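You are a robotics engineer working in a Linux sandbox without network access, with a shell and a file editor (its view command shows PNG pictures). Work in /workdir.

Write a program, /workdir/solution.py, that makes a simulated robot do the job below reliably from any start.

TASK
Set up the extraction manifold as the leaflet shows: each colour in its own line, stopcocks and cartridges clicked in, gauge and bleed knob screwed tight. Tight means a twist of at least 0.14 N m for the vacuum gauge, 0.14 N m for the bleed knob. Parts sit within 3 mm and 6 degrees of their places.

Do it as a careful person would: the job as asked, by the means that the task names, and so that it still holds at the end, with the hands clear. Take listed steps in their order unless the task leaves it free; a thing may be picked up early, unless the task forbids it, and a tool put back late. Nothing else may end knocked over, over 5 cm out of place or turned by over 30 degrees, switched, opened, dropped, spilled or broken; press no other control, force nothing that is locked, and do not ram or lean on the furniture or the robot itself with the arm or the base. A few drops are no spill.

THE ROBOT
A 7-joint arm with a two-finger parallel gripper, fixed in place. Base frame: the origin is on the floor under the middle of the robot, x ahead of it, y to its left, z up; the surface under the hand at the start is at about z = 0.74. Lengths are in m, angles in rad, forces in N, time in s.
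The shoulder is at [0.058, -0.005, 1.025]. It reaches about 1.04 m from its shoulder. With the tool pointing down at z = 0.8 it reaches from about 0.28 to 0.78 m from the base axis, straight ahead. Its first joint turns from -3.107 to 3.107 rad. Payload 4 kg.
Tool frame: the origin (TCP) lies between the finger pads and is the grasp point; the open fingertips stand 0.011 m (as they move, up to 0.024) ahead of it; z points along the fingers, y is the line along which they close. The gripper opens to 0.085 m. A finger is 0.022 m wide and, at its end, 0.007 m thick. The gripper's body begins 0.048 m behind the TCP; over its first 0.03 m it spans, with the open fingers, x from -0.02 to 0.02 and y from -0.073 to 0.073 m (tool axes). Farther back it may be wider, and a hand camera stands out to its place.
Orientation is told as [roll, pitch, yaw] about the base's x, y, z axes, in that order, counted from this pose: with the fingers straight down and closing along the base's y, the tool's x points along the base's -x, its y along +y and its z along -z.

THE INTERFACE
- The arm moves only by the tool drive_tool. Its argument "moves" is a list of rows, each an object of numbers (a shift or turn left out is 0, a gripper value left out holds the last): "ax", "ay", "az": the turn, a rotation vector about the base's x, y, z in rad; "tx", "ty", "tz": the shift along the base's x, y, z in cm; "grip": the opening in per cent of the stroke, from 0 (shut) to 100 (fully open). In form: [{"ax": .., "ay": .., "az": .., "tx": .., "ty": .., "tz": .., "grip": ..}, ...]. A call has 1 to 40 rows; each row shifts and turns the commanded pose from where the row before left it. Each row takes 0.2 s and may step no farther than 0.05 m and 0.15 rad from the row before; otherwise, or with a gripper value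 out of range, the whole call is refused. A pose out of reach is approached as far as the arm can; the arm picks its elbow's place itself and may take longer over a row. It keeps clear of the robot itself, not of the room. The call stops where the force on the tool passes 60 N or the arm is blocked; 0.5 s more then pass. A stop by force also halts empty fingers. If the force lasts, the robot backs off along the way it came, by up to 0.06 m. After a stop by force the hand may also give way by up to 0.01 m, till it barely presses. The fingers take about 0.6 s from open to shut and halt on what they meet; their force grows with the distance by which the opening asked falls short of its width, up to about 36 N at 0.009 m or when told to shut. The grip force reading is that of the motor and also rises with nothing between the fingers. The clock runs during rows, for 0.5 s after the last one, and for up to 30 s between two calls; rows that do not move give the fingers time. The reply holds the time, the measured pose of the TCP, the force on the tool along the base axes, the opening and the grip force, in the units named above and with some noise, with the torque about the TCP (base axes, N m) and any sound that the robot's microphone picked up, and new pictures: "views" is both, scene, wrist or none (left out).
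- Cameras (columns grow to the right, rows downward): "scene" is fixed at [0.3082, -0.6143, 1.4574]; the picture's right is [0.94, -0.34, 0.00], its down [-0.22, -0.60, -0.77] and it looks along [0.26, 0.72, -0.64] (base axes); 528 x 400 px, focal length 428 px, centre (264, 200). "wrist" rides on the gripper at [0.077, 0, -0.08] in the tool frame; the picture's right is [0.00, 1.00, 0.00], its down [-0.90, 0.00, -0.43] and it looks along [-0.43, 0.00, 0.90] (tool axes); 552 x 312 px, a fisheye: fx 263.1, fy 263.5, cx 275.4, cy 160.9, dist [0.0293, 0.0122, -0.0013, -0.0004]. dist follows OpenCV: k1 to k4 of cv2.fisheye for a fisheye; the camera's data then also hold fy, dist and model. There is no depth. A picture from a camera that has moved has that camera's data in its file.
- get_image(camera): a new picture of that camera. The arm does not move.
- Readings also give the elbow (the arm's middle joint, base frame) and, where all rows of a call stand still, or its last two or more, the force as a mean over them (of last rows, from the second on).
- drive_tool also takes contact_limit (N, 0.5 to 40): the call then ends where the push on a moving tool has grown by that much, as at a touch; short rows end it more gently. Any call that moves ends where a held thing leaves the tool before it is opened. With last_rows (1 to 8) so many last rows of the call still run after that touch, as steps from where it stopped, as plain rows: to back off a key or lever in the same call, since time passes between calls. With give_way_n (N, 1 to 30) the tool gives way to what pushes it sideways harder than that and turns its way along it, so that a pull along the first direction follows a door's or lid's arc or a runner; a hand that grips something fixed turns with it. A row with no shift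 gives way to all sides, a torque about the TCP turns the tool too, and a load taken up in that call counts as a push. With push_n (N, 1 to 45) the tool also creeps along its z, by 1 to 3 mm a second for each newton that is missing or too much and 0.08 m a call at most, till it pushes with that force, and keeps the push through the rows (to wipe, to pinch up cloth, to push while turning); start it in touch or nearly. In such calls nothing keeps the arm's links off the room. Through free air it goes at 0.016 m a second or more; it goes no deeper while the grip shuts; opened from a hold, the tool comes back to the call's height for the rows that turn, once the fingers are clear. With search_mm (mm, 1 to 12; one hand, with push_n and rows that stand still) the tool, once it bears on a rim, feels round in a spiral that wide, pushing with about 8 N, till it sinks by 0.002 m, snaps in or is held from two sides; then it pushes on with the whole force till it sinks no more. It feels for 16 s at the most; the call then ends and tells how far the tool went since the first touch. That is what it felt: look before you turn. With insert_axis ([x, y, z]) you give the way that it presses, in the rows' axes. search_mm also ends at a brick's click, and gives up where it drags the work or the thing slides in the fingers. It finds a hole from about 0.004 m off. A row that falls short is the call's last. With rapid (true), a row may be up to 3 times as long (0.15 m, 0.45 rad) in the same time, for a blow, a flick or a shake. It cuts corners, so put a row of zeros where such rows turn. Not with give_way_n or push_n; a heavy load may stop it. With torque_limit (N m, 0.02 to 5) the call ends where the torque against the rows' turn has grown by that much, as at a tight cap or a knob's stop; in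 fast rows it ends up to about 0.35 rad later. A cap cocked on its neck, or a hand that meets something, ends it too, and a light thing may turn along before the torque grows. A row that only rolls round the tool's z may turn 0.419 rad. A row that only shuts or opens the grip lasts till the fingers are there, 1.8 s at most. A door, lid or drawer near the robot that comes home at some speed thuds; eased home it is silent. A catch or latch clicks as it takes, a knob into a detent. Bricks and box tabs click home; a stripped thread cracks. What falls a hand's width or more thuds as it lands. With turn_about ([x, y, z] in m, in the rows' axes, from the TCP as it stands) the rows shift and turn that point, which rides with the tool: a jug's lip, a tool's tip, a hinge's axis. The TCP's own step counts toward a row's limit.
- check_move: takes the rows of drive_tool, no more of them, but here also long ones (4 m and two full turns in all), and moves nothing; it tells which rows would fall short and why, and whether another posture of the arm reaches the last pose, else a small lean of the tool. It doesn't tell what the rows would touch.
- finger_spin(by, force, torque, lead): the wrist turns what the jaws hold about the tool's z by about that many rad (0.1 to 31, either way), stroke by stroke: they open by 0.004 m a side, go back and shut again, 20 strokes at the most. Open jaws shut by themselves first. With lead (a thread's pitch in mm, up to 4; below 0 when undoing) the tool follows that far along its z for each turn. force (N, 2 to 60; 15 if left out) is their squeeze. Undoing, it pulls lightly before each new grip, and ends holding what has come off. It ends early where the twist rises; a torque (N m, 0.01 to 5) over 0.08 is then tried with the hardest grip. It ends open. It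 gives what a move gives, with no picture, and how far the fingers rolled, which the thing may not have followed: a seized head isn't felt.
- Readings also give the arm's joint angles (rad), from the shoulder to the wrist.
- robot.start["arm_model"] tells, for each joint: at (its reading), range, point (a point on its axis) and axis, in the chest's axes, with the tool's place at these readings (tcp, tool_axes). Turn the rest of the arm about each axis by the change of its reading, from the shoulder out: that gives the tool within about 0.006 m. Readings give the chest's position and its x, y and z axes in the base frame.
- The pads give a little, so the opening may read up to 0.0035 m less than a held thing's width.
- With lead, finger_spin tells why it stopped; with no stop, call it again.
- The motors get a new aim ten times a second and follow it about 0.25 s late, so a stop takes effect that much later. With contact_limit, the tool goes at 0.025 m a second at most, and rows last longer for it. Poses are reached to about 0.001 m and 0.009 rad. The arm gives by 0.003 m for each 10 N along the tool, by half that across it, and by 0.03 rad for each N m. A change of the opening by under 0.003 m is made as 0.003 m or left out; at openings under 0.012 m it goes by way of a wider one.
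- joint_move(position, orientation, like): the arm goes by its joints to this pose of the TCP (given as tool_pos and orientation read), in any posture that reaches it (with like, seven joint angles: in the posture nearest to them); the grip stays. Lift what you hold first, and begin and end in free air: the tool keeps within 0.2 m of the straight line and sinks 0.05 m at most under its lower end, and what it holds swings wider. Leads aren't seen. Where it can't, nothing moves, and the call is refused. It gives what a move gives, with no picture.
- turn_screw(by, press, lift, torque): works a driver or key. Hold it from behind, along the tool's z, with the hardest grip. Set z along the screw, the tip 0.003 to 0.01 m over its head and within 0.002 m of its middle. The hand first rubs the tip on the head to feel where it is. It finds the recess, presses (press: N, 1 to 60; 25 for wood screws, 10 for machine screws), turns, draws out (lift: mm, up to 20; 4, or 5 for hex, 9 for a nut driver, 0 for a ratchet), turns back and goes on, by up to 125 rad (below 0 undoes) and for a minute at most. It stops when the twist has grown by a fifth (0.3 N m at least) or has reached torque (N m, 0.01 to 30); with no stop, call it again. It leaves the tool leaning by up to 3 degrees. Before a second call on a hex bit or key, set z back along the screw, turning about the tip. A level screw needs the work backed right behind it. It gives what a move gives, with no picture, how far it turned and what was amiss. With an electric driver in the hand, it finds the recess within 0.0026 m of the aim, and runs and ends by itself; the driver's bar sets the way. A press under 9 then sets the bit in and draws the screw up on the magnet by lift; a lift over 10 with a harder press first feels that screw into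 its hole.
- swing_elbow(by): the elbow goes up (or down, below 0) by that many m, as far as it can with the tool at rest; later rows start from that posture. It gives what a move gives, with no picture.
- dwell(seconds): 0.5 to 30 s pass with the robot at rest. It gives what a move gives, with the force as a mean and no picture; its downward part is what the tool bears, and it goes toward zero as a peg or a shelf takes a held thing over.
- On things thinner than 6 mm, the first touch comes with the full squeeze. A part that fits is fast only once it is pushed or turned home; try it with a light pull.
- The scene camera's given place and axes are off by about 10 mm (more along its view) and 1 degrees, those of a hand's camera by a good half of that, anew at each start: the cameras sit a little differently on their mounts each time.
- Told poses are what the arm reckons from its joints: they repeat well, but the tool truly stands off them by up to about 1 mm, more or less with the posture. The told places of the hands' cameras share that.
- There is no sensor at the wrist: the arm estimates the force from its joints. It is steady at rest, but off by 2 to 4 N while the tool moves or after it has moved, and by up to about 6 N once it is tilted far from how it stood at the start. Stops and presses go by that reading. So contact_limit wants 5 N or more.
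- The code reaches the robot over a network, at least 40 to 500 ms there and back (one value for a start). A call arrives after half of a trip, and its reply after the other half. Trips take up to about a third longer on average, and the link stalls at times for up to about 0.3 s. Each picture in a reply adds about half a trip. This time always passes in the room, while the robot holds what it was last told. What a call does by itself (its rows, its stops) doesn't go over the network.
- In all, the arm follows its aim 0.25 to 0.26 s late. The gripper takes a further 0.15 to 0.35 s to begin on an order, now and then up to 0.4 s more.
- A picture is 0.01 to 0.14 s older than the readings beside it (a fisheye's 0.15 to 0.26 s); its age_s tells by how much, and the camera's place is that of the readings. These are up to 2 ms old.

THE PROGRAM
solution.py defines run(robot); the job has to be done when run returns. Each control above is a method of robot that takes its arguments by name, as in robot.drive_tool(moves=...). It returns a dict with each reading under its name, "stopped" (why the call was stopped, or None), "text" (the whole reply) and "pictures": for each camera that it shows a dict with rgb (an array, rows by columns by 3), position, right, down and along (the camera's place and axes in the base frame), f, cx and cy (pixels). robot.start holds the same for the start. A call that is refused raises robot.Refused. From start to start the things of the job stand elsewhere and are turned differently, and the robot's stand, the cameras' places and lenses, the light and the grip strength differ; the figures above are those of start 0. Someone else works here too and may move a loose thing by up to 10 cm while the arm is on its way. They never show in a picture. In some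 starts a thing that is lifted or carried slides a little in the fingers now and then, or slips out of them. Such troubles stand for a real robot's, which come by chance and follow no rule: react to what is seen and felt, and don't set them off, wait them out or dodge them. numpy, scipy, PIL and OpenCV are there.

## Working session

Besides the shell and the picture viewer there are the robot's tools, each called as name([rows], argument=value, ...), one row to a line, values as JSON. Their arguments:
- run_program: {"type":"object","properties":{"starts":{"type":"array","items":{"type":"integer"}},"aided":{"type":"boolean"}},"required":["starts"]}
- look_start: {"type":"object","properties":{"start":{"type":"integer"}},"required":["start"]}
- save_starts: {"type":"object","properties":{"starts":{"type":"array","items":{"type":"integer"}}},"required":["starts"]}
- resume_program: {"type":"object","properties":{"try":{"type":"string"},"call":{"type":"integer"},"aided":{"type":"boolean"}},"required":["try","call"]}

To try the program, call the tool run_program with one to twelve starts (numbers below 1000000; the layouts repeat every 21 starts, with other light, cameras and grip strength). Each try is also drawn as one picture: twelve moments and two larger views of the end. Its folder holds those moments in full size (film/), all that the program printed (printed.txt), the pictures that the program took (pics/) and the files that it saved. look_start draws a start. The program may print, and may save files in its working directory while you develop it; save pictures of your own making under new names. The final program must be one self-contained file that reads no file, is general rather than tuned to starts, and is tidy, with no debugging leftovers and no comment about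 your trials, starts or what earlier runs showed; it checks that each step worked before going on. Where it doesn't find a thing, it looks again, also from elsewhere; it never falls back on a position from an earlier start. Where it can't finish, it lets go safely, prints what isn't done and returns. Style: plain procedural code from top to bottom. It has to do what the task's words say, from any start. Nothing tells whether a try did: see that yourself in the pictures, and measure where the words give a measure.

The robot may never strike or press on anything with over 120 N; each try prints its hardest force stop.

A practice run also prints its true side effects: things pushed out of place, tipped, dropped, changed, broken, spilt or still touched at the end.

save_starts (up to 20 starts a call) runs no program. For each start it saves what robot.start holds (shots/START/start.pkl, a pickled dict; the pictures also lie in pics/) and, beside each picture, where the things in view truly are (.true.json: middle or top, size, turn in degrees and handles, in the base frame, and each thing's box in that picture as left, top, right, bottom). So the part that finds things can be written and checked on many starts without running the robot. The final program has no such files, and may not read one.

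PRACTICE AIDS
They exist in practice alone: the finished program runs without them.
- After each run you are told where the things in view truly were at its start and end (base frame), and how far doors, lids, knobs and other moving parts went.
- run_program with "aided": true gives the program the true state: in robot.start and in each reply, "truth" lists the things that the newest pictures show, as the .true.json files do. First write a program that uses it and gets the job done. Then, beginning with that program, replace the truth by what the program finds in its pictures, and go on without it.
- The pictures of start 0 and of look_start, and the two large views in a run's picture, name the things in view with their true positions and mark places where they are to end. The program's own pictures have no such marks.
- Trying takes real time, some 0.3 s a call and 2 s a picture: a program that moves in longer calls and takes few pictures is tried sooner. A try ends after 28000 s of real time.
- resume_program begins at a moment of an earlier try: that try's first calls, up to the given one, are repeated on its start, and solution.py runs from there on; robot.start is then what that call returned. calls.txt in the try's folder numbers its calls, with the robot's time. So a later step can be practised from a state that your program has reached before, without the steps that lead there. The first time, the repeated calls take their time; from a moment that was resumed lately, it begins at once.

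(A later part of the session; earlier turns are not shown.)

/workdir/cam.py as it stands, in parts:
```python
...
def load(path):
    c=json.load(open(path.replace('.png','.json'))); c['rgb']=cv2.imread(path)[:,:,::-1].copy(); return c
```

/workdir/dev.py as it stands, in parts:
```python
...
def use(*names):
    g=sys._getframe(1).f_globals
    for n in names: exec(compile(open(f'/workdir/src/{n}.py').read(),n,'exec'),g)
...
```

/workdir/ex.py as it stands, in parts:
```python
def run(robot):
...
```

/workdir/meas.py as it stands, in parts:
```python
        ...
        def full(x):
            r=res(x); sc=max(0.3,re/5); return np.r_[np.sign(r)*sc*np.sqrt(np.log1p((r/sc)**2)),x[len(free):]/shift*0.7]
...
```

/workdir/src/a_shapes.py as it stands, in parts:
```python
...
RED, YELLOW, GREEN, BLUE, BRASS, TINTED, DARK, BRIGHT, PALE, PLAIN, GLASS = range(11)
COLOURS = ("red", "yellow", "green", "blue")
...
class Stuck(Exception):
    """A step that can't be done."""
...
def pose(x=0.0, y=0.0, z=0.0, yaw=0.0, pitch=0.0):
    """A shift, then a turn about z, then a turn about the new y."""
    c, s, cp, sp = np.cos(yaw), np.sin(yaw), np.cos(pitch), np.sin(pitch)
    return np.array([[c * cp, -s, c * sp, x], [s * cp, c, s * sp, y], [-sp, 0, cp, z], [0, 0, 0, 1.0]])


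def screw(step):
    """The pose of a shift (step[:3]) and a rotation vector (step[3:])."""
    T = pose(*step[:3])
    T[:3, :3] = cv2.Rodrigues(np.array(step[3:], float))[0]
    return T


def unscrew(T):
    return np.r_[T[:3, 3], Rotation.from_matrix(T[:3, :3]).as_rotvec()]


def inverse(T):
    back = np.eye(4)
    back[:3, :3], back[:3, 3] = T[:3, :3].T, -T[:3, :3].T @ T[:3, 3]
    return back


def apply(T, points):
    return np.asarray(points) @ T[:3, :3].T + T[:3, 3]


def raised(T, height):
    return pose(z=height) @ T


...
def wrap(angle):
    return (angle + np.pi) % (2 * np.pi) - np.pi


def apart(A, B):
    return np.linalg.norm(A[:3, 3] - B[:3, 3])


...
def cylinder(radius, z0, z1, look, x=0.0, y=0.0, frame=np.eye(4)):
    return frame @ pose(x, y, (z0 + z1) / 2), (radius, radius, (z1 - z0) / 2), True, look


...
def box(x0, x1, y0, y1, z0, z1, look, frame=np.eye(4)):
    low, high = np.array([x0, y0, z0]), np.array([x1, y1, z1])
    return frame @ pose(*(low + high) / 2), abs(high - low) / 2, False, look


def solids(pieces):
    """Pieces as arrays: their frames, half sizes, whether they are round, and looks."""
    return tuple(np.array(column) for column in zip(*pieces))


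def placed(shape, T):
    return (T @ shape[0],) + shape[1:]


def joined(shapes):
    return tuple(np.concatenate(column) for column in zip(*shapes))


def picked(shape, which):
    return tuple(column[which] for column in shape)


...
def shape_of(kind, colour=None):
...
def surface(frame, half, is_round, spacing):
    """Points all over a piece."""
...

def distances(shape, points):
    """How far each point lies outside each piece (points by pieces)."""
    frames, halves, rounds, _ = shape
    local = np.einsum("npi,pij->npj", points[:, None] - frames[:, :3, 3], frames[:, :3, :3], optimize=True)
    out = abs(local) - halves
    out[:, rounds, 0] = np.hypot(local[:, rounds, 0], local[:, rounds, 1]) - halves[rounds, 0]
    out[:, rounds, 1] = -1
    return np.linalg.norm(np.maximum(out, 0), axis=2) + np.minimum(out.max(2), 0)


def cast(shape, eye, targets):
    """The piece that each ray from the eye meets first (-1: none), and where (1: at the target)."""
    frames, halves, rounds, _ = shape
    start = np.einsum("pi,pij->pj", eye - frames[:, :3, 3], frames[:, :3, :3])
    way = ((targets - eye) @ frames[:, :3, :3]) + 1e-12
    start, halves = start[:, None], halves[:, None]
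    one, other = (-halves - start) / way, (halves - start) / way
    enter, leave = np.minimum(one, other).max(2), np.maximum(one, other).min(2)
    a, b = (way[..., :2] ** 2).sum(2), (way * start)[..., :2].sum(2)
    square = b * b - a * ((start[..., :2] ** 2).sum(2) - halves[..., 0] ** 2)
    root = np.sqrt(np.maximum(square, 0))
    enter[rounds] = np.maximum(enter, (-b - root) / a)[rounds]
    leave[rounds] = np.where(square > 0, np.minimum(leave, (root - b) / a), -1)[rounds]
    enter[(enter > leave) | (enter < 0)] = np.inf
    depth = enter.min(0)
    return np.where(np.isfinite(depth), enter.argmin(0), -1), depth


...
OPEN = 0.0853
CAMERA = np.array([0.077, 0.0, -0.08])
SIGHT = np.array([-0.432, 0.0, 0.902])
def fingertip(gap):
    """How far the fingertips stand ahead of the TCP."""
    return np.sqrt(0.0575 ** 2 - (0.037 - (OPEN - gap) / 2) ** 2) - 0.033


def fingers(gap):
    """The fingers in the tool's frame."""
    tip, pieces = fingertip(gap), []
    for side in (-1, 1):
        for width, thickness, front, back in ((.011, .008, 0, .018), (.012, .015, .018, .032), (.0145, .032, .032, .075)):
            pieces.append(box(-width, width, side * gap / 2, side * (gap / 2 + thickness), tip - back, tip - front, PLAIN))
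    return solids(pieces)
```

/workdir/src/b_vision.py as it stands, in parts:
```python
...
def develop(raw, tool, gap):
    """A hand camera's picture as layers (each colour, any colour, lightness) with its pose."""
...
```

View /workdir/v/m.png

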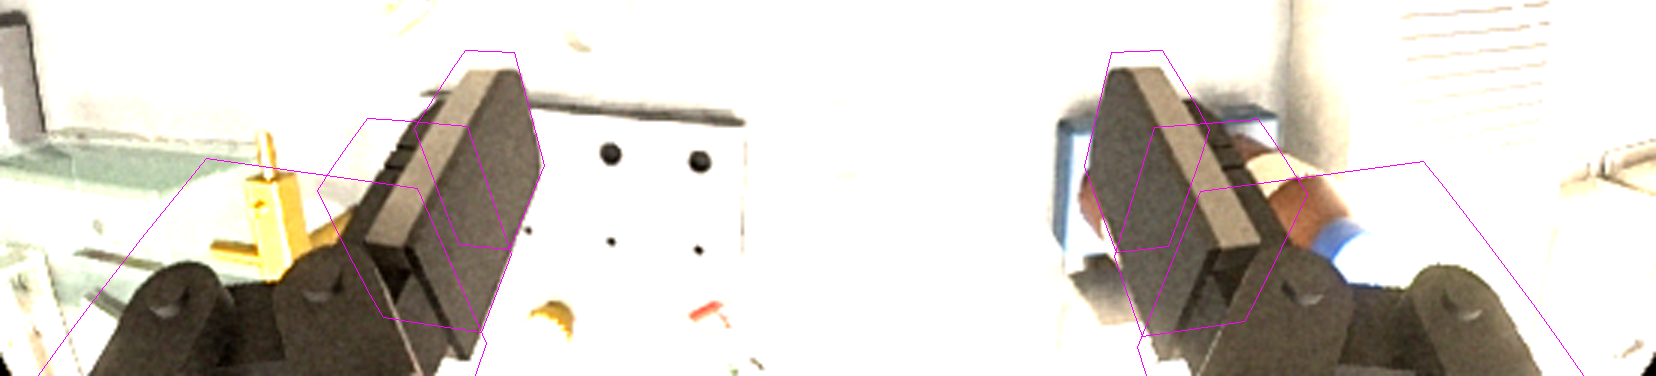

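```bash
cd /workdir && python3 - <<'E'
s=open('/workdir/src/a_shapes.py').read()
a=s.index('def distances'); b=s.index('def cast')
s=s[:a]+'''def distances(shape, points, most=0.04):
    """How far each point lies outside the shape, up to most."""
    frames, halves, rounds, _ = shape
    centres, extents = frames[:, :3, 3], np.einsum("pij,pj->pi", abs(frames[:, :3, :3]), halves) + most
    near = np.flatnonzero(((centres + extents > points.min(0)) & (centres - extents < points.max(0))).all(1))
    point, piece = np.nonzero((abs(points[:, None] - centres[near]) < extents[near]).all(2))
    piece = near[piece]
    local = np.einsum("ni,nij->nj", points[point] - centres[piece], frames[piece, :3, :3])
    out, radial = abs(local) - halves[piece], np.hypot(local[:, 0], local[:, 1]) - halves[piece, 0]
    out[rounds[piece], 0], out[rounds[piece], 1] = radial[rounds[piece]], -1
    least = np.full(len(points), most)
    np.minimum.at(least, point, np.linalg.norm(np.maximum(out, 0), axis=1) + np.minimum(out.max(1), 0))
    return least


'''+s[b:]
a=s.index('def fingers(gap)')
s=s[:a]+'''def fingers(gap):
    """The fingers in the tool's frame."""
    tip, pieces = fingertip(gap), []
    for width, thickness, front, back in ((.011, .008, 0, .018), (.011, .013, .018, .041),
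                                          (.0175, .033, .041, .060), (.020, .052, .060, .080)):
        outer = min(gap / 2 + thickness, 0.075)
        pieces += [box(-width, width, side * gap / 2, side * outer, tip - back, tip - front, PLAIN) for side in (-1, 1)]
    return solids(pieces)


@functools.lru_cache(None)
def hand(gap):
    """Fingers, palm, camera and wrist in the tool's frame, as points with a margin each (x, y, z, margin)."""
    pieces = [(piece, 0.007 if i < 4 else 0.011) for i, piece in enumerate(zip(*fingers(gap)))]
    pieces += [(box(-.02, .02, -.071, .071, -.1, -.05, PLAIN), 0.014), (box(.03, .10, -.04, .04, -.14, -.065, PLAIN), 0.016),
               (cylinder(.045, -.36, -.09, PLAIN), 0.024)]
    return np.concatenate([np.insert(surface(*piece[:3], spacing), 3, max(spacing - 0.009, 0) / 2, axis=1)
                           for piece, spacing in pieces])
'''
open('/workdir/src/a_shapes.py','w').write(s)
E
cat > src/d_motion.py <<'E'


# ---------------------------------------------------------------- the arm

DOWN = np.diag([-1.0, 1, -1, 1])
SHOULDER = np.array([0.06, 0, 1.0248])
UPPER_ARM, FOREARM, WRIST_TO_TCP = 0.4207, 0.3144, 0.3095
LIMITS = np.array([3.05, 2.2, 3.05, 2.53, 3.05, 2.04, 3.05])

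# The robot, its last readings, and what is known of the things. Filled by run().
state = {}


def posture(T):
    """Joint angles that put the tool at T with the elbow up."""
    wrist = T[:3, 3] - WRIST_TO_TCP * T[:3, 2] - SHOULDER
    bend = np.arccos(np.clip((wrist @ wrist - UPPER_ARM ** 2 - FOREARM ** 2) / (2 * UPPER_ARM * FOREARM), -1, 1))
    turn = np.arctan2(wrist[1], wrist[0])
    lean = np.arctan2(np.hypot(*wrist[:2]), wrist[2]) - np.arctan2(FOREARM * np.sin(bend), UPPER_ARM + FOREARM * np.cos(bend))
    M = inverse(pose(yaw=turn, pitch=lean + bend)) @ T @ pose(yaw=np.pi)
    twist, nod, roll = -np.arctan2(M[1, 2], M[0, 2]), np.arccos(np.clip(M[2, 2], -1, 1)), -np.arctan2(M[2, 1], -M[2, 0])
    both = (np.array([turn, lean, 0, bend, twist, nod, roll]),
            np.array([turn, lean, 0, bend, wrap(twist + np.pi), -nod, wrap(roll + np.pi)]))
    return max(both, key=lambda joints: min(leeway(joints), 0.3) - 0.05 * abs(joints[4]))


def leeway(joints):
    """How far the joints are from their limits and the elbow from straight."""
    return min((LIMITS - abs(joints)).min(), joints[3] - 0.2)


def tool_at(joints):
    elbow = pose(*SHOULDER, *joints[:2]) @ pose(z=UPPER_ARM, yaw=-joints[2], pitch=joints[3])
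    wrist = elbow @ pose(z=FOREARM, yaw=-joints[4], pitch=joints[5])
    return wrist @ pose(z=WRIST_TO_TCP, yaw=np.pi - joints[6])


def within_reach(T):
    """T, drawn in toward the robot as far as the arm needs."""
    wrist = T[:3, 3] - WRIST_TO_TCP * T[:3, 2] - SHOULDER
    allowed = np.sqrt(max(0.729 ** 2 - wrist[2] ** 2, 0))
    return pose(*wrist[:2] * min(allowed / np.hypot(*wrist[:2]) - 1, 0)) @ T


def note(reply):
    """Takes over a reply's readings."""
    tool = pose(*reply["tool_pos"])
    tool[:3, :3] = Rotation.from_euler("xyz", reply["orientation"]).as_matrix()
    state.update(tool=tool @ DOWN, gap=reply["finger_gap"], joints=np.array(reply["joint angles"]))
    if state["held"]:
        if "left the tool" in (reply["stopped"] or "") or state["gap"] < state["width"] - 0.004:
            name, state["held"] = state["held"], None
            raise Stuck(f"the {called(name)} slipped out")
        state["things"][state["held"]] = state["tool"] @ state["hold"]
    return reply


def call(control, **arguments):
    return note(getattr(state["robot"], control)(**arguments))


def move(*goals, step=0.04, gap=None, **options):
    """Drives the tool in straight lines through the goals."""
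    rows, here = [], state["tool"]
    for goal in goals:
        change = np.r_[goal[:3, 3] - here[:3, 3], unscrew(goal @ inverse(here))[3:]]
        count = int(max(1, np.ceil(np.linalg.norm(change[:3]) / step), np.ceil(np.linalg.norm(change[3:]) / 0.14)))
        change = change * [100, 100, 100, 1, 1, 1] / count
        rows += [dict(zip(("tx", "ty", "tz", "ax", "ay", "az"), change.tolist())) for _ in range(count)]
        here = goal
    if gap is not None:
        rows[0]["grip"] = min(100 * gap / OPEN, 100)
    for first in range(0, len(rows), 40):
        reply = call("drive_tool", moves=rows[first:first + 40], **options)
        if reply["stopped"]:
            break
    return reply


def jaws(gap):
    return call("drive_tool", moves=[{"grip": float(np.clip(100 * gap / OPEN, 0, 100))}])


def photograph():
    """A picture from the hand camera, with the arm at rest."""
    raw = call("drive_tool", moves=[{}], views="wrist")["pictures"]["wrist"]
    picture = develop(raw, state["tool"], state["gap"])
    picture["pose"] = picture["told"] @ state["mount"]
    picture["raw"] = raw  #DBG
    return picture


# ---------------------------------------------------------------- keeping clear

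def called(name):
    return name[0] if len(name) == 1 else f"{name[0]} of the {COLOURS[name[1]]} line"


def others(*names):
    """The shapes of all known things but these, where they are."""
    return [placed(shape_of(*name[:2]), T) for name, T in state["things"].items() if name not in names]


def obstacles(*names):
    shape = joined(others(*names) + [solids(state["room"])])
    return picked(shape, shape[1].min(1) > 0.0003)


def outside_of(name):
    """Points all over a thing, in its own frame, without margins."""
    shape = shape_of(*name[:2])
    return np.insert(np.concatenate([surface(*piece[:3], 0.012) for piece in zip(*shape)]), 3, 0, axis=1)


def clearance(body, T, shape):
    return (distances(shape, apply(T, body[:, :3])) - body[:, 3]).min()


def ease(T, rise=0.03):
    """How well the arm can work at T and a little above: about 0.5 at best, minus infinity if not at all."""
    joints = posture(T)
    room = min(leeway(joints), leeway(posture(raised(T, rise))))
    if room < 0.05 or T[2, 2] > -0.55:
        return -np.inf
    return 0.5 * min(room / 0.45, 1) - 0.6 * np.arccos(min(-T[2, 2], 1)) - 0.02 * abs(joints[6]) - max(0.3 - abs(joints[5]), 0)


def crowding(T, gap, shape):
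    """How tight it is for the hand to come down to T: from 0 to 1, infinity if it would touch."""
    least = 0.015
    for height in (0, 0.012, 0.03, 0.06):
        least = min(least, clearance(hand(round(gap, 3)), raised(T, height), shape))
        if least < 0.001:
            return np.inf
    return 1 - np.sqrt(least / 0.015)


def best_of(options, loss):
    """Of the options (merit, item), the one whose merit is highest after its item's loss."""
    best = (-np.inf, None)
    for merit, item in sorted(options, key=lambda option: -option[0]):
        if merit > best[0]:
            best = max(best, (merit - loss(item), item), key=lambda option: option[0])
    return best


def ascent(T, level):
    """Poses from T up to a level, drawing in where the arm can't reach."""
    rise = level - T[2, 3]
    return [within_reach(raised(T, height)) for height in np.linspace(0, rise, int(np.ceil(rise / 0.035)) + 1)[1:]] \
        if rise > 0.002 else []


def travel(goal):
    """Takes the hand, with what it holds, up, across and down to the goal."""
    body, shape = hand(round(state["gap"], 3)), obstacles(state["held"])
    if state["held"]:
        points = outside_of(state["held"])
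        body = np.r_[body, np.c_[apply(state["hold"], points[:, :3]), points[:, 3]]]
    start = state["tool"]
    wanted = min(clearance(body, start, shape), clearance(body, goal, shape), 0.02) - 0.002
    if abs(posture(goal) - posture(start)).max() < 0.35 and abs(posture(goal) - state["joints"]).max() < 0.7 and all(
            clearance(body, start @ screw(share * unscrew(inverse(start) @ goal)), shape) > wanted
            for share in np.linspace(0, 1, 8)):
        return arrived(move(goal), goal)
    routes = []
    for level in np.arange(min(start[2, 3], goal[2, 3]), 1.2, 0.025):
        up, down = ascent(start, level), ascent(goal, level)
        first, last = ([start] + up)[-1], ([goal] + down)[-1]
        begin = state["joints"] + (posture(first) - posture(start)) * [1, 1, 0, 1, 0, 0, 0]
        begin[5] -= np.cos(begin[4]) * (begin - state["joints"])[[1, 3]].sum()
        error = first[:3, 3] - tool_at(begin)[:3, 3]
        across = [pose(*(1 - share) * error) @ tool_at(begin + share * (posture(last) - begin))
                  for share in np.linspace(0, 1, 21)]
        margin = min([clearance(body, T, shape) - 0.022 for T in across]
                     + [clearance(body, T, shape) - min(wanted, 0.002) for T in up + down])
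        routes.append((min(margin, 0), -level, up, down, last))
        if margin >= 0:
            break
    _, _, up, down, last = max(routes, key=lambda route: route[:2])
    trace("route", len(routes), margin=max(r[0] for r in routes), level=-max(routes, key=lambda route: route[:2])[1])  #DBG
    if up:
        arrived(move(*up), up[-1])
    swing(last)
    if down:
        arrived(move(*down[-2::-1], goal), goal)


def swing(goal):
    """Goes to the goal by the joints; where that is refused, by way of a pose high over the table."""
    between = pose(*(state["tool"] + goal)[:2, 3] / 2, 1.1, np.pi) @ DOWN
    between[:2, 3] *= 0.5 / np.linalg.norm(between[:2, 3])
    for stops in ([goal], [between, goal]):
        try:
            for T in stops:
                orientation = Rotation.from_matrix((T @ DOWN)[:3, :3]).as_euler("xyz")
                arrived(call("joint_move", position=T[:3, 3].tolist(), orientation=orientation.tolist(),
                             like=posture(T).tolist()), T)
            return
        except state["robot"].Refused as refusal:
            reason = refusal
            trace("refused", refusal)  #DBG
    raise Stuck(f"the arm found no way ({reason})")


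def arrived(reply, goal):
    if apart(state["tool"], goal) > 0.01:
        raise Stuck(f"the arm stopped short ({reply['stopped']})")


def view_pose(point, distance, yaw, lean):
    """The tool's pose from which the camera looks at the point."""
    return pose(*point, yaw, lean) @ DOWN @ pose(*-(CAMERA + distance * SIGHT))


def look_at(point, distance, yaw=np.pi, lean=0.0):
    """A picture of the point from about that distance and lean, the yaw counted from the point's bearing."""
    shape, options = obstacles(state["held"]), []
    for more, turn, tip in itertools.product((0, 0.03, 0.07, 0.12), (0, -0.3, 0.3, -0.8, 0.8), (0, 0.3, 0.6)):
        T = within_reach(view_pose(point, distance + more, np.arctan2(point[1], point[0]) + yaw + turn, lean + tip))
        off = np.linalg.norm(np.cross(point - apply(T, CAMERA), T[:3, :3] @ SIGHT))
        options.append((min(ease(T, 0), -1) - 10 * (more + off) - abs(turn) - tip, T))
    _, T = best_of(options, lambda T: 0 if clearance(hand(round(state["gap"], 3)), T, shape) > 0.025 else np.inf)
    if T is None:
        raise Stuck("there is no room to look")
    travel(T)
    return photograph()
E
cat > t10.py <<'E'
from dev import *
use('c_search','d_motion')
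q=np.array([-0.379, 0.424, -1.07, 1.585, 0.382, 1.361, 2.414]); print(tool_at(q))
st=pickle.load(open('shots/0/start.pkl','rb')); print({k:v for k,v in st.items() if k not in('pictures','text')})
T=pose(.5,.2,.9,2.,.5)@DOWN; print(posture(T),abs(tool_at(posture(T))-T).max(),len(hand(.03)))
E
python3 t10.py | cut -c1-1500
```

```text
[[-1.     -0.0076  0.0009  0.4492]
 [-0.0076  1.     -0.0043  0.1406]
 [-0.0009 -0.0043 -1.      1.0326]
 [ 0.      0.      0.      1.    ]]
{'stopped': None, 'clock': 0.0, 'tool_pos': [0.4379, 0.139, 1.0374], 'orientation': [-0.005, -0.002, 0.007], 'ft_force': [0.0, 0.0, 0.0], 'torque': [0.0, 0.0, 0.0], 'finger_gap': 0.0853, 'grip_force': 0.0, 'joint angles': [-0.379, 0.424, -1.07, 1.585, 0.382, 1.361, 2.414], 'elbow': [0.2131, -0.07, 1.411], 'chest position': [-0.0, 0.0001, 1.0248], 'chest axes': [[1.0, -0.0002, 0.0], [0.0002, 1.0, 0.0], [0.0, 0.0, 1.0]], 'arm_model': {'at': [-0.37943, 0.42446, -1.07006, 1.58424, 0.38293, 1.36171, 2.41327], 'range': [[-3.05433, 3.05433], [-2.19911, 2.19911], [-3.05433, 3.05433], [0.03491, 2.53073], [-3.05433, 3.05433], [-2.04204, 2.04204], [-3.05433, 3.05433]], 'point': [[0.06, 0.0, -0.1284], [0.058, -0.005, 0.0], [0.1361, -0.043, 0.1917], [0.213, -0.0704, 0.3857], [0.3607, 0.0709, 0.3443], [0.4375, 0.1403, 0.3221], [0.4376, 0.1396, 0.1546]], 'axis': [[0.0, 0.0, 1.0], [0.3704, 0.9289, 0.0], [-0.3825, 0.1525, -0.9113], [-0.5647, 0.742, 0.3612], [-0.7261, -0.6548, 0.2099], [-0.6704, 0.742, -0.0045], [-0.0012, 0.005, 1.0]], 'slides': [False, False, False, False, False, False, False], 'tcp': [0.4378, 0.1389, 0.0126], 'tool_axes': [[-1.0, -0.0065, -0.0012], [-0.0065, 1.0, -0.005], [0.0012, -0.005, -1.0]]}}Traceback (most recent call last):
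  File "/workdir/t10.py", line 5, in <module>
    T=pose(.5,.2,.9,2.,.5)@DOWN; print(posture(T),abs(tool_at(posture(T))-T).max(),len(hand(.03)))
                                                                                       ~~~~^^^^^
  File "a_shapes", line 291, in hand
  File "a_shapes", line 177, in surface
TypeError: unsupported operand type(s) for -: 'tuple' and 'float'
```

```bash
cd /workdir && grep -h -o "finger_spin.\{0,400\}\|twist.\{0,200\}" runs/008_start12/printed.txt | head -8; grep -h "spin\|rolled" runs/008_start12/printed.txt | cut -c1-700 | head -6; grep -h "snap" runs/015_start12/printed.txt | cut -c1-500 | head -3; tail -5 runs/008_start12/calls.txt | cut -c1-200
```

```text
twist at the wrist rose to the torque asked for
twist at the wrist rose to the torque asked for
spin clock: 133.8|tool_pos: [0.5322, -0.0429, 0.8641]|orientation: [0.007, 0.01, 0.62]|ft_force: [-0.7, 0.8, 0.8]|mean force: [-0.66, 0.84, 0.7]|torque: [-0.21, -0.1, -0.07]|finger_gap: 0.0403|grip_force: 0.1|fingers rolled: 12.008|strokes: 5
spin clock: 195.2|tool_pos: [0.532, -0.0429, 0.8615]|orientation: [0.009, 0.004, 1.183]|ft_force: [-0.3, 0.5, 0.3]|mean force: [-0.3, 0.42, 0.23]|torque: [0.08, 0.09, 0.08]|finger_gap: 0.0403|grip_force: 0.0|fingers rolled: 12.008|strokes: 5
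spin clock: 256.5|tool_pos: [0.532, -0.043, 0.8595]|orientation: [0.003, 0.0, 1.738]|ft_force: [-0.9, 0.4, 0.2]|mean force: [-0.93, 0.41, 0.35]|torque: [-0.19, 0.23, -0.17]|finger_gap: 0.0403|grip_force: 0.1|fingers rolled: 12.008|strokes: 6
spin clock: 323.9|tool_pos: [0.6009, -0.0397, 0.8582]|orientation: [0.009, 0.007, 0.621]|ft_force: [-1.0, -0.5, 1.1]|mean force: [-0.8, -0.68, 1.08]|torque: [0.04, -0.12, -0.16]|finger_gap: 0.058|grip_force: 0.1|fingers rolled: 12.008|strokes: 5
spin clock: 367.0|tool_pos: [0.6005, -0.0394, 0.8575]|orientation: [0.016, -0.009, 1.174]|ft_force: [0.3, 0.0, 1.2]|mean force: [0.15, 0.01, 1.21]|torque: [-0.19, 0.18, -0.02]|finger_gap: 0.0583|grip_force: 0.1|fingers rolled: 6.493|strokes: 4|stopped: the twist at the wrist rose to the torque asked for
spin clock: 379.9|tool_pos: [0.6005, -0.0392, 0.8579]|orientation: [0.016, -0.009, 1.138]|ft_force: [-0.6, 0.3, 1.7]|mean force: [-0.63, 0.47, 1.66]|torque: [-0.13, 0.09, -0.11]|finger_gap: 0.0583|grip_force: 0.0|fingers rolled: 0.017|strokes: 2|stopped: the twist at the wrist rose to the torque asked for
push28 clock: 430.0|tool_pos: [0.5561, 0.1903, 0.9124]|orientation: [0.005, -0.002, -1.569]|ft_force: [-8.6, -2.4, 27.1]|mean force: [-6.98, -1.71, 20.49]|torque: [-0.16, 0.29, -0.32]|finger_gap: 0.0119|grip_force: 42.1|heard: snap
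push28 clock: 453.5|tool_pos: [0.5572, 0.1908, 0.9644]|orientation: [-0.005, 0.005, -3.091]|ft_force: [-3.6, -1.3, 24.7]|mean force: [-2.73, -0.36, 17.2]|torque: [-0.31, 0.42, 0.03]|finger_gap: 0.0158|grip_force: 41.9|heard: snap
56 367.3 s get_image
57 379.9 s finger_spin
58 380.2 s get_image
59 381.9 s drive_tool
60 383.1 s drive_tool
```

```bash
cd /workdir; ls; wc -l src/*; cat src/a_shapes.py
```

```text
ba0.py
cam.py
ch12.npy
crop.py
dev.py
ex.py
lib0.py
lib1.py
m1.py
m2.py
m3.py
m4.py
m5.py
meas.py
mont.py
mos.py
mount12.npy
pics
runs
shots
solution.py
src
start0
sv.py
t1.py
t10.py
t2.py
t3.py
t4.py
t5.py
t6.py
t7.py
t8.py
t9.py
v
zoom.py
  292 src/a_shapes.py
  131 src/b_vision.py
  206 src/c_search.py
  227 src/d_motion.py
  856 total
"""Sets up the extraction manifold as its leaflet shows.

Every thing is described by a few cylinders and boxes. The same description serves to find
it in the hand camera's pictures (by fitting its edges) and to keep the hand clear of it.
Poses are 4 x 4 matrices; a part's origin is the middle of its foot, its z points up.
"""
import functools
import itertools

import cv2
import numpy as np
from scipy.spatial.transform import Rotation

TABLE = 0.74
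UP = np.array([0.0, 0.0, 1.0])

# What a surface looks like. Where two meet, the earlier one tells what edge to look for.
RED, YELLOW, GREEN, BLUE, BRASS, TINTED, DARK, BRIGHT, PALE, PLAIN, GLASS = range(11)
COLOURS = ("red", "yellow", "green", "blue")
HUES = ((0, 24), (46, 24), (130, 55), (220, 40), (42, 30))  # middle and half width, degrees
LINES = (-0.072, -0.032, 0.032, 0.072)              # along the chamber, in the colours' order
STUDS = {"bleed knob": (0.1603, -0.036), "gauge": (0.1603, 0.032)}
SLOTS = (-0.069, -0.023, 0.023, 0.069)              # along the rack and the holder
ROWS = {"tube": 0.024, "cartridge": -0.024}         # across the rack
HEIGHT = {"tube": 0.080, "cartridge": 0.070, "stopcock": 0.035, "cup": 0.048, "gauge": 0.028, "bleed knob": 0.025}


class Stuck(Exception):
    """A step that can't be done."""


# ---------------------------------------------------------------- poses

def pose(x=0.0, y=0.0, z=0.0, yaw=0.0, pitch=0.0):
    """A shift, then a turn about z, then a turn about the new y."""
    c, s, cp, sp = np.cos(yaw), np.sin(yaw), np.cos(pitch), np.sin(pitch)
    return np.array([[c * cp, -s, c * sp, x], [s * cp, c, s * sp, y], [-sp, 0, cp, z], [0, 0, 0, 1.0]])


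def screw(step):
    """The pose of a shift (step[:3]) and a rotation vector (step[3:])."""
    T = pose(*step[:3])
    T[:3, :3] = cv2.Rodrigues(np.array(step[3:], float))[0]
    return T


def unscrew(T):
    return np.r_[T[:3, 3], Rotation.from_matrix(T[:3, :3]).as_rotvec()]


def inverse(T):
    back = np.eye(4)
    back[:3, :3], back[:3, 3] = T[:3, :3].T, -T[:3, :3].T @ T[:3, 3]
    return back


def apply(T, points):
    return np.asarray(points) @ T[:3, :3].T + T[:3, 3]


def raised(T, height):
    return pose(z=height) @ T


def yaw_of(T):
    """The turn about the vertical, told by the y axis, which leaning leaves level."""
    return np.arctan2(-T[0, 1], T[1, 1])


def wrap(angle):
    return (angle + np.pi) % (2 * np.pi) - np.pi


def apart(A, B):
    return np.linalg.norm(A[:3, 3] - B[:3, 3])


# ---------------------------------------------------------------- shapes

def cylinder(radius, z0, z1, look, x=0.0, y=0.0, frame=np.eye(4)):
    return frame @ pose(x, y, (z0 + z1) / 2), (radius, radius, (z1 - z0) / 2), True, look


def disc(radius, z, look, x=0.0, y=0.0):
    return cylinder(radius, z - 0.0001, z + 0.0001, look, x, y)


def box(x0, x1, y0, y1, z0, z1, look, frame=np.eye(4)):
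    low, high = np.array([x0, y0, z0]), np.array([x1, y1, z1])
    return frame @ pose(*(low + high) / 2), abs(high - low) / 2, False, look


def solids(pieces):
    """Pieces as arrays: their frames, half sizes, whether they are round, and looks."""
    return tuple(np.array(column) for column in zip(*pieces))


def placed(shape, T):
    return (T @ shape[0],) + shape[1:]


def joined(shapes):
    return tuple(np.concatenate(column) for column in zip(*shapes))


def picked(shape, which):
    return tuple(column[which] for column in shape)


@functools.lru_cache(None)
def shape_of(kind, colour=None):
    lines = list(enumerate(LINES))
    along_x, along_y = pose(pitch=np.pi / 2), pose(yaw=np.pi / 2, pitch=np.pi / 2)
    if kind == "chamber":
        pieces = [box(-.108, .108, s * .0365, s * .0445, 0, .108, GLASS) for s in (-1, 1)]
        pieces += [box(s * .100, s * .108, -.0445, .0445, 0, .108, GLASS) for s in (-1, 1)]
        pieces += [disc(.007, .0005, DARK, s * .0952, t * .0321) for s in (-1, 1) for t in (-1, 1)]
        pieces += [box(x - .014, x + .014, -.0447, -.0446, .0158, .0273, c) for c, x in lines]
        pieces += [box(-.09, .09, -.0445, -.044, .013, .030, PLAIN)]
        pieces += [cylinder(.004, .0805, .0905, BRASS, *xy) for xy in STUDS.values()]
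        pieces += [box(.150, .171, -.0495, .045, .0626, .0805, BRASS),
                   cylinder(.005, .108, .150, BRASS, frame=pose(z=.0715) @ along_x),
                   cylinder(.004, .045, .069, BRASS, frame=pose(.1603, 0, .0715) @ along_y),
                   cylinder(.005, 0, .0626, BRASS, .1603, 0)]
    elif kind == "carrier":
        pieces = [box(-.0985, .0985, -.0345, .0345, 0, .006, PLAIN), box(-.0985, .0985, -.018, .018, .006, .0422, PLAIN),
                  cylinder(.006, .0422, .068, PLAIN), cylinder(.009, .068, .086, PLAIN)]
        pieces += [disc(.0157, .0424, c, x) for c, x in lines] + [disc(.0103, .0425, PLAIN, x) for x in LINES]
    elif kind == "lid":
        pieces = [box(-.098, .098, -.0345, .0345, 0, .007, PLAIN), box(-.112, .112, -.048, .048, .007, .0181, PLAIN),
                  box(-.1115, .1115, -.0478, .0478, .0181, .0183, BRIGHT),
                  cylinder(.007, .0184, .025, DARK), cylinder(.011, .025, .040, DARK)]
        for c, x in lines:
            pieces += [disc(.0143, .0184, c, x), cylinder(.0062, .0185, .027, PALE, x), disc(.0022, .027, DARK, x)]
    elif kind == "tube":
        pieces = [cylinder(.0075, 0, .0525, PALE), cylinder(.008, .0525, .0785, colour), cylinder(.0078, .0785, .080, PLAIN)]
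    elif kind == "cartridge":
        pieces = [cylinder(.002, 0, .008, PALE), cylinder(.007, .008, .032, PALE),
                  cylinder(.008, .032, .0625, colour), cylinder(.0079, .0625, .070, PALE)]
    elif kind == "stopcock":
        pieces = [cylinder(.002, 0, .008, PALE), cylinder(.007, .008, .025, colour), cylinder(.006, .025, .035, PALE),
                  cylinder(.003, -.0115, 0, PALE, frame=pose(z=.0165) @ along_y),
                  box(-.0025, .0025, -.014, -.0115, .0095, .0235, colour), disc(.0022, .035, PLAIN)]
    elif kind == "cup":
        pieces = [cylinder(.0042, 0, .015, PALE), cylinder(.009, .015, .019, PALE), cylinder(.014, .019, .0474, PALE),
                  disc(.015, .0475, BRIGHT), disc(.0126, .0476, PLAIN)]
    elif kind == "gauge":
        pieces = [cylinder(.010, 0, .0125, PLAIN), cylinder(.0199, .0125, .0279, DARK), disc(.0198, .028, BRIGHT)]
    elif kind == "bleed knob":
        pieces = [cylinder(.010, 0, .0135, BRASS), cylinder(.0135, .0135, .0253, BRASS)]
    elif kind == "holder":
        pieces = [box(-.089, .089, -.044, .044, 0, .0179, PLAIN)]
        pieces += [disc(r, .018, DARK, x, y) for x in SLOTS for y, r in ((-.024, .003), (.024, .0066))]
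    elif kind == "rack":
        pieces = [box(-.089, .089, -.044, .044, 0, .034, PLAIN)]
    elif kind == "full rack":
        pieces = [box(-.089, .089, -.044, .044, 0, .034, PLAIN)]
        for x in SLOTS:
            pieces += [cylinder(.008, .0565, .0825, TINTED, x, ROWS["tube"]), disc(.0078, .0826, PLAIN, x, ROWS["tube"]),
                       cylinder(.008, .036, .0665, TINTED, x, ROWS["cartridge"]),
                       cylinder(.0079, .0665, .074, BRIGHT, x, ROWS["cartridge"])]
    elif kind == "leaflet":
        pieces = [box(0, .001, -.21, .21, 0, .297, BRIGHT, pose(z=.003, pitch=0.52)),
                  box(.002, .16, -.21, .21, 0, .002, PLAIN)]
    else:   # the neighbour's apparatus: two bottles in a tray, beside white cases
        pieces = [box(-.035, .032, -.097, .036, 0, .019, BLUE), box(-.166, -.054, -.11, .02, 0, .0495, PLAIN),
                  box(-.166, -.054, -.11, .02, .0495, .05, BRIGHT), box(-.166, .122, -.4, -.115, 0, .055, PLAIN)]
        for colour, y in ((RED, 0), (BLUE, -.0615)):
            pieces += [cylinder(.028, .019, .122, PLAIN, 0, y), cylinder(.0135, .124, .141, colour, 0, y)]
    return solids(pieces)


def surface(frame, half, is_round, spacing):
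    """Points all over a piece."""
    ticks = [np.linspace(-h, h, int(np.ceil(2 * h / spacing)) + 1) for h in half]
    points = np.stack(np.meshgrid(*ticks), -1).reshape(-1, 3)
    points = points[(abs(points) > half - 1e-9).any(1)]
    if is_round:
        points[:, :2] *= (abs(points[:, :2]).max(1) / (np.hypot(*points[:, :2].T) + 1e-12))[:, None]
    return apply(frame, points)


def distances(shape, points, most=0.04):
    """How far each point lies outside the shape, up to most."""
    frames, halves, rounds, _ = shape
    centres, extents = frames[:, :3, 3], np.einsum("pij,pj->pi", abs(frames[:, :3, :3]), halves) + most
    near = np.flatnonzero(((centres + extents > points.min(0)) & (centres - extents < points.max(0))).all(1))
    point, piece = np.nonzero((abs(points[:, None] - centres[near]) < extents[near]).all(2))
    piece = near[piece]
    local = np.einsum("ni,nij->nj", points[point] - centres[piece], frames[piece, :3, :3])
    out, radial = abs(local) - halves[piece], np.hypot(local[:, 0], local[:, 1]) - halves[piece, 0]
    out[rounds[piece], 0], out[rounds[piece], 1] = radial[rounds[piece]], -1
    least = np.full(len(points), most)
    np.minimum.at(least, point, np.linalg.norm(np.maximum(out, 0), axis=1) + np.minimum(out.max(1), 0))
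    return least


def cast(shape, eye, targets):
    """The piece that each ray from the eye meets first (-1: none), and where (1: at the target)."""
    frames, halves, rounds, _ = shape
    start = np.einsum("pi,pij->pj", eye - frames[:, :3, 3], frames[:, :3, :3])
    way = ((targets - eye) @ frames[:, :3, :3]) + 1e-12
    start, halves = start[:, None], halves[:, None]
    one, other = (-halves - start) / way, (halves - start) / way
    enter, leave = np.minimum(one, other).max(2), np.maximum(one, other).min(2)
    a, b = (way[..., :2] ** 2).sum(2), (way * start)[..., :2].sum(2)
    square = b * b - a * ((start[..., :2] ** 2).sum(2) - halves[..., 0] ** 2)
    root = np.sqrt(np.maximum(square, 0))
    enter[rounds] = np.maximum(enter, (-b - root) / a)[rounds]
    leave[rounds] = np.where(square > 0, np.minimum(leave, (root - b) / a), -1)[rounds]
    enter[(enter > leave) | (enter < 0)] = np.inf
    depth = enter.min(0)
    return np.where(np.isfinite(depth), enter.argmin(0), -1), depth


def outlines(shape, eye):
    """Points along the pieces' edges as the eye sees them, with tangents and their piece."""
    found = []
    for i, (frame, half, is_round, look) in enumerate(zip(*shape)):
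        if look == GLASS:
            continue
        local_eye = apply(inverse(frame), eye)
        spacing = 0.012 * np.linalg.norm(local_eye)
        levels = (half[2],) if half[2] < 0.0005 else (half[2], -half[2])
        strokes = []
        if is_round:
            count = int(np.clip(6.3 * half[0] / spacing, 8, 32))
            turn = np.arange(count) * 2 * np.pi / count
            c, s, zero = np.cos(turn), np.sin(turn), np.zeros(count)
            for z in levels:
                found.append((apply(frame, np.c_[half[0] * c, half[0] * s, zero + z]),
                              np.c_[-s, c, zero] @ frame[:3, :3].T, np.full(count, i)))
            spread = np.arccos(half[0] / max(half[0], np.hypot(*local_eye[:2])))
            for side in np.arctan2(local_eye[1], local_eye[0]) + np.array([-spread, spread]):
                strokes.append(((half[0] * np.cos(side), half[0] * np.sin(side), 0), 2))
        else:
            for s in (-1, 1):
                strokes += [((0, s * half[1], z), 0) for z in levels] + [((s * half[0], 0, z), 1) for z in levels]
                strokes += [((s * half[0], t * half[1], 0), 2) for t in (-1, 1)]
        for middle, axis in strokes:
            count = int(min(2 * half[axis] / spacing, 14))
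            if count:
                steps = ((np.arange(count) + 0.5) / count * 2 - 1)[:, None] * half[axis] * np.eye(3)[axis]
                found.append((apply(frame, middle + steps), np.tile(frame[:3, axis], (count, 1)), np.full(count, i)))
    return joined(found)


def edges(shape, eye):
    """The edges that show: points, a step across each, and the look that the step leaves."""
    points, tangents, owner = outlines(shape, eye)
    across = np.cross(tangents, points - eye)
    across *= 0.0003 / (np.linalg.norm(across, axis=1)[:, None] + 1e-12)
    opaque = np.flatnonzero(shape[3] != GLASS)
    piece, depth = cast(picked(shape, opaque), eye, np.r_[points - across, points + across])
    piece, depth = np.where(piece < 0, -1, opaque[piece]).reshape(2, -1), depth.reshape(2, -1)
    looks = np.where(piece < 0, PLAIN, shape[3][piece])
    own = piece == owner
    shows = (own[0] != own[1]) & (np.where(own[0], depth[1], depth[0]) > 0.985) & (looks[0] != looks[1])
    across[looks[1] < looks[0]] *= -1
    return points[shows], across[shows], looks.min(0)[shows]


# ---------------------------------------------------------------- the hand

OPEN = 0.0853
CAMERA = np.array([0.077, 0.0, -0.08])
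SIGHT = np.array([-0.432, 0.0, 0.902])


def fingertip(gap):
    """How far the fingertips stand ahead of the TCP."""
    return np.sqrt(0.0575 ** 2 - (0.037 - (OPEN - gap) / 2) ** 2) - 0.033


def fingers(gap):
    """The fingers in the tool's frame."""
    tip, pieces = fingertip(gap), []
    for width, thickness, front, back in ((.011, .008, 0, .018), (.011, .013, .018, .041),
                                          (.0175, .033, .041, .060), (.020, .052, .060, .080)):
        outer = min(gap / 2 + thickness, 0.075)
        pieces += [box(-width, width, side * gap / 2, side * outer, tip - back, tip - front, PLAIN) for side in (-1, 1)]
    return solids(pieces)


@functools.lru_cache(None)
def hand(gap):
    """Fingers, palm, camera and wrist in the tool's frame, as points with a margin each (x, y, z, margin)."""
    pieces = [(piece, 0.007 if i < 4 else 0.011) for i, piece in enumerate(zip(*fingers(gap)))]
    pieces += [(box(-.02, .02, -.071, .071, -.1, -.05, PLAIN), 0.014), (box(.03, .10, -.04, .04, -.14, -.065, PLAIN), 0.016),
               (cylinder(.045, -.36, -.09, PLAIN), 0.024)]
    return np.concatenate([np.insert(surface(*piece[:3], spacing), 3, max(spacing - 0.009, 0) / 2, axis=1)
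                           for piece, spacing in pieces])
```

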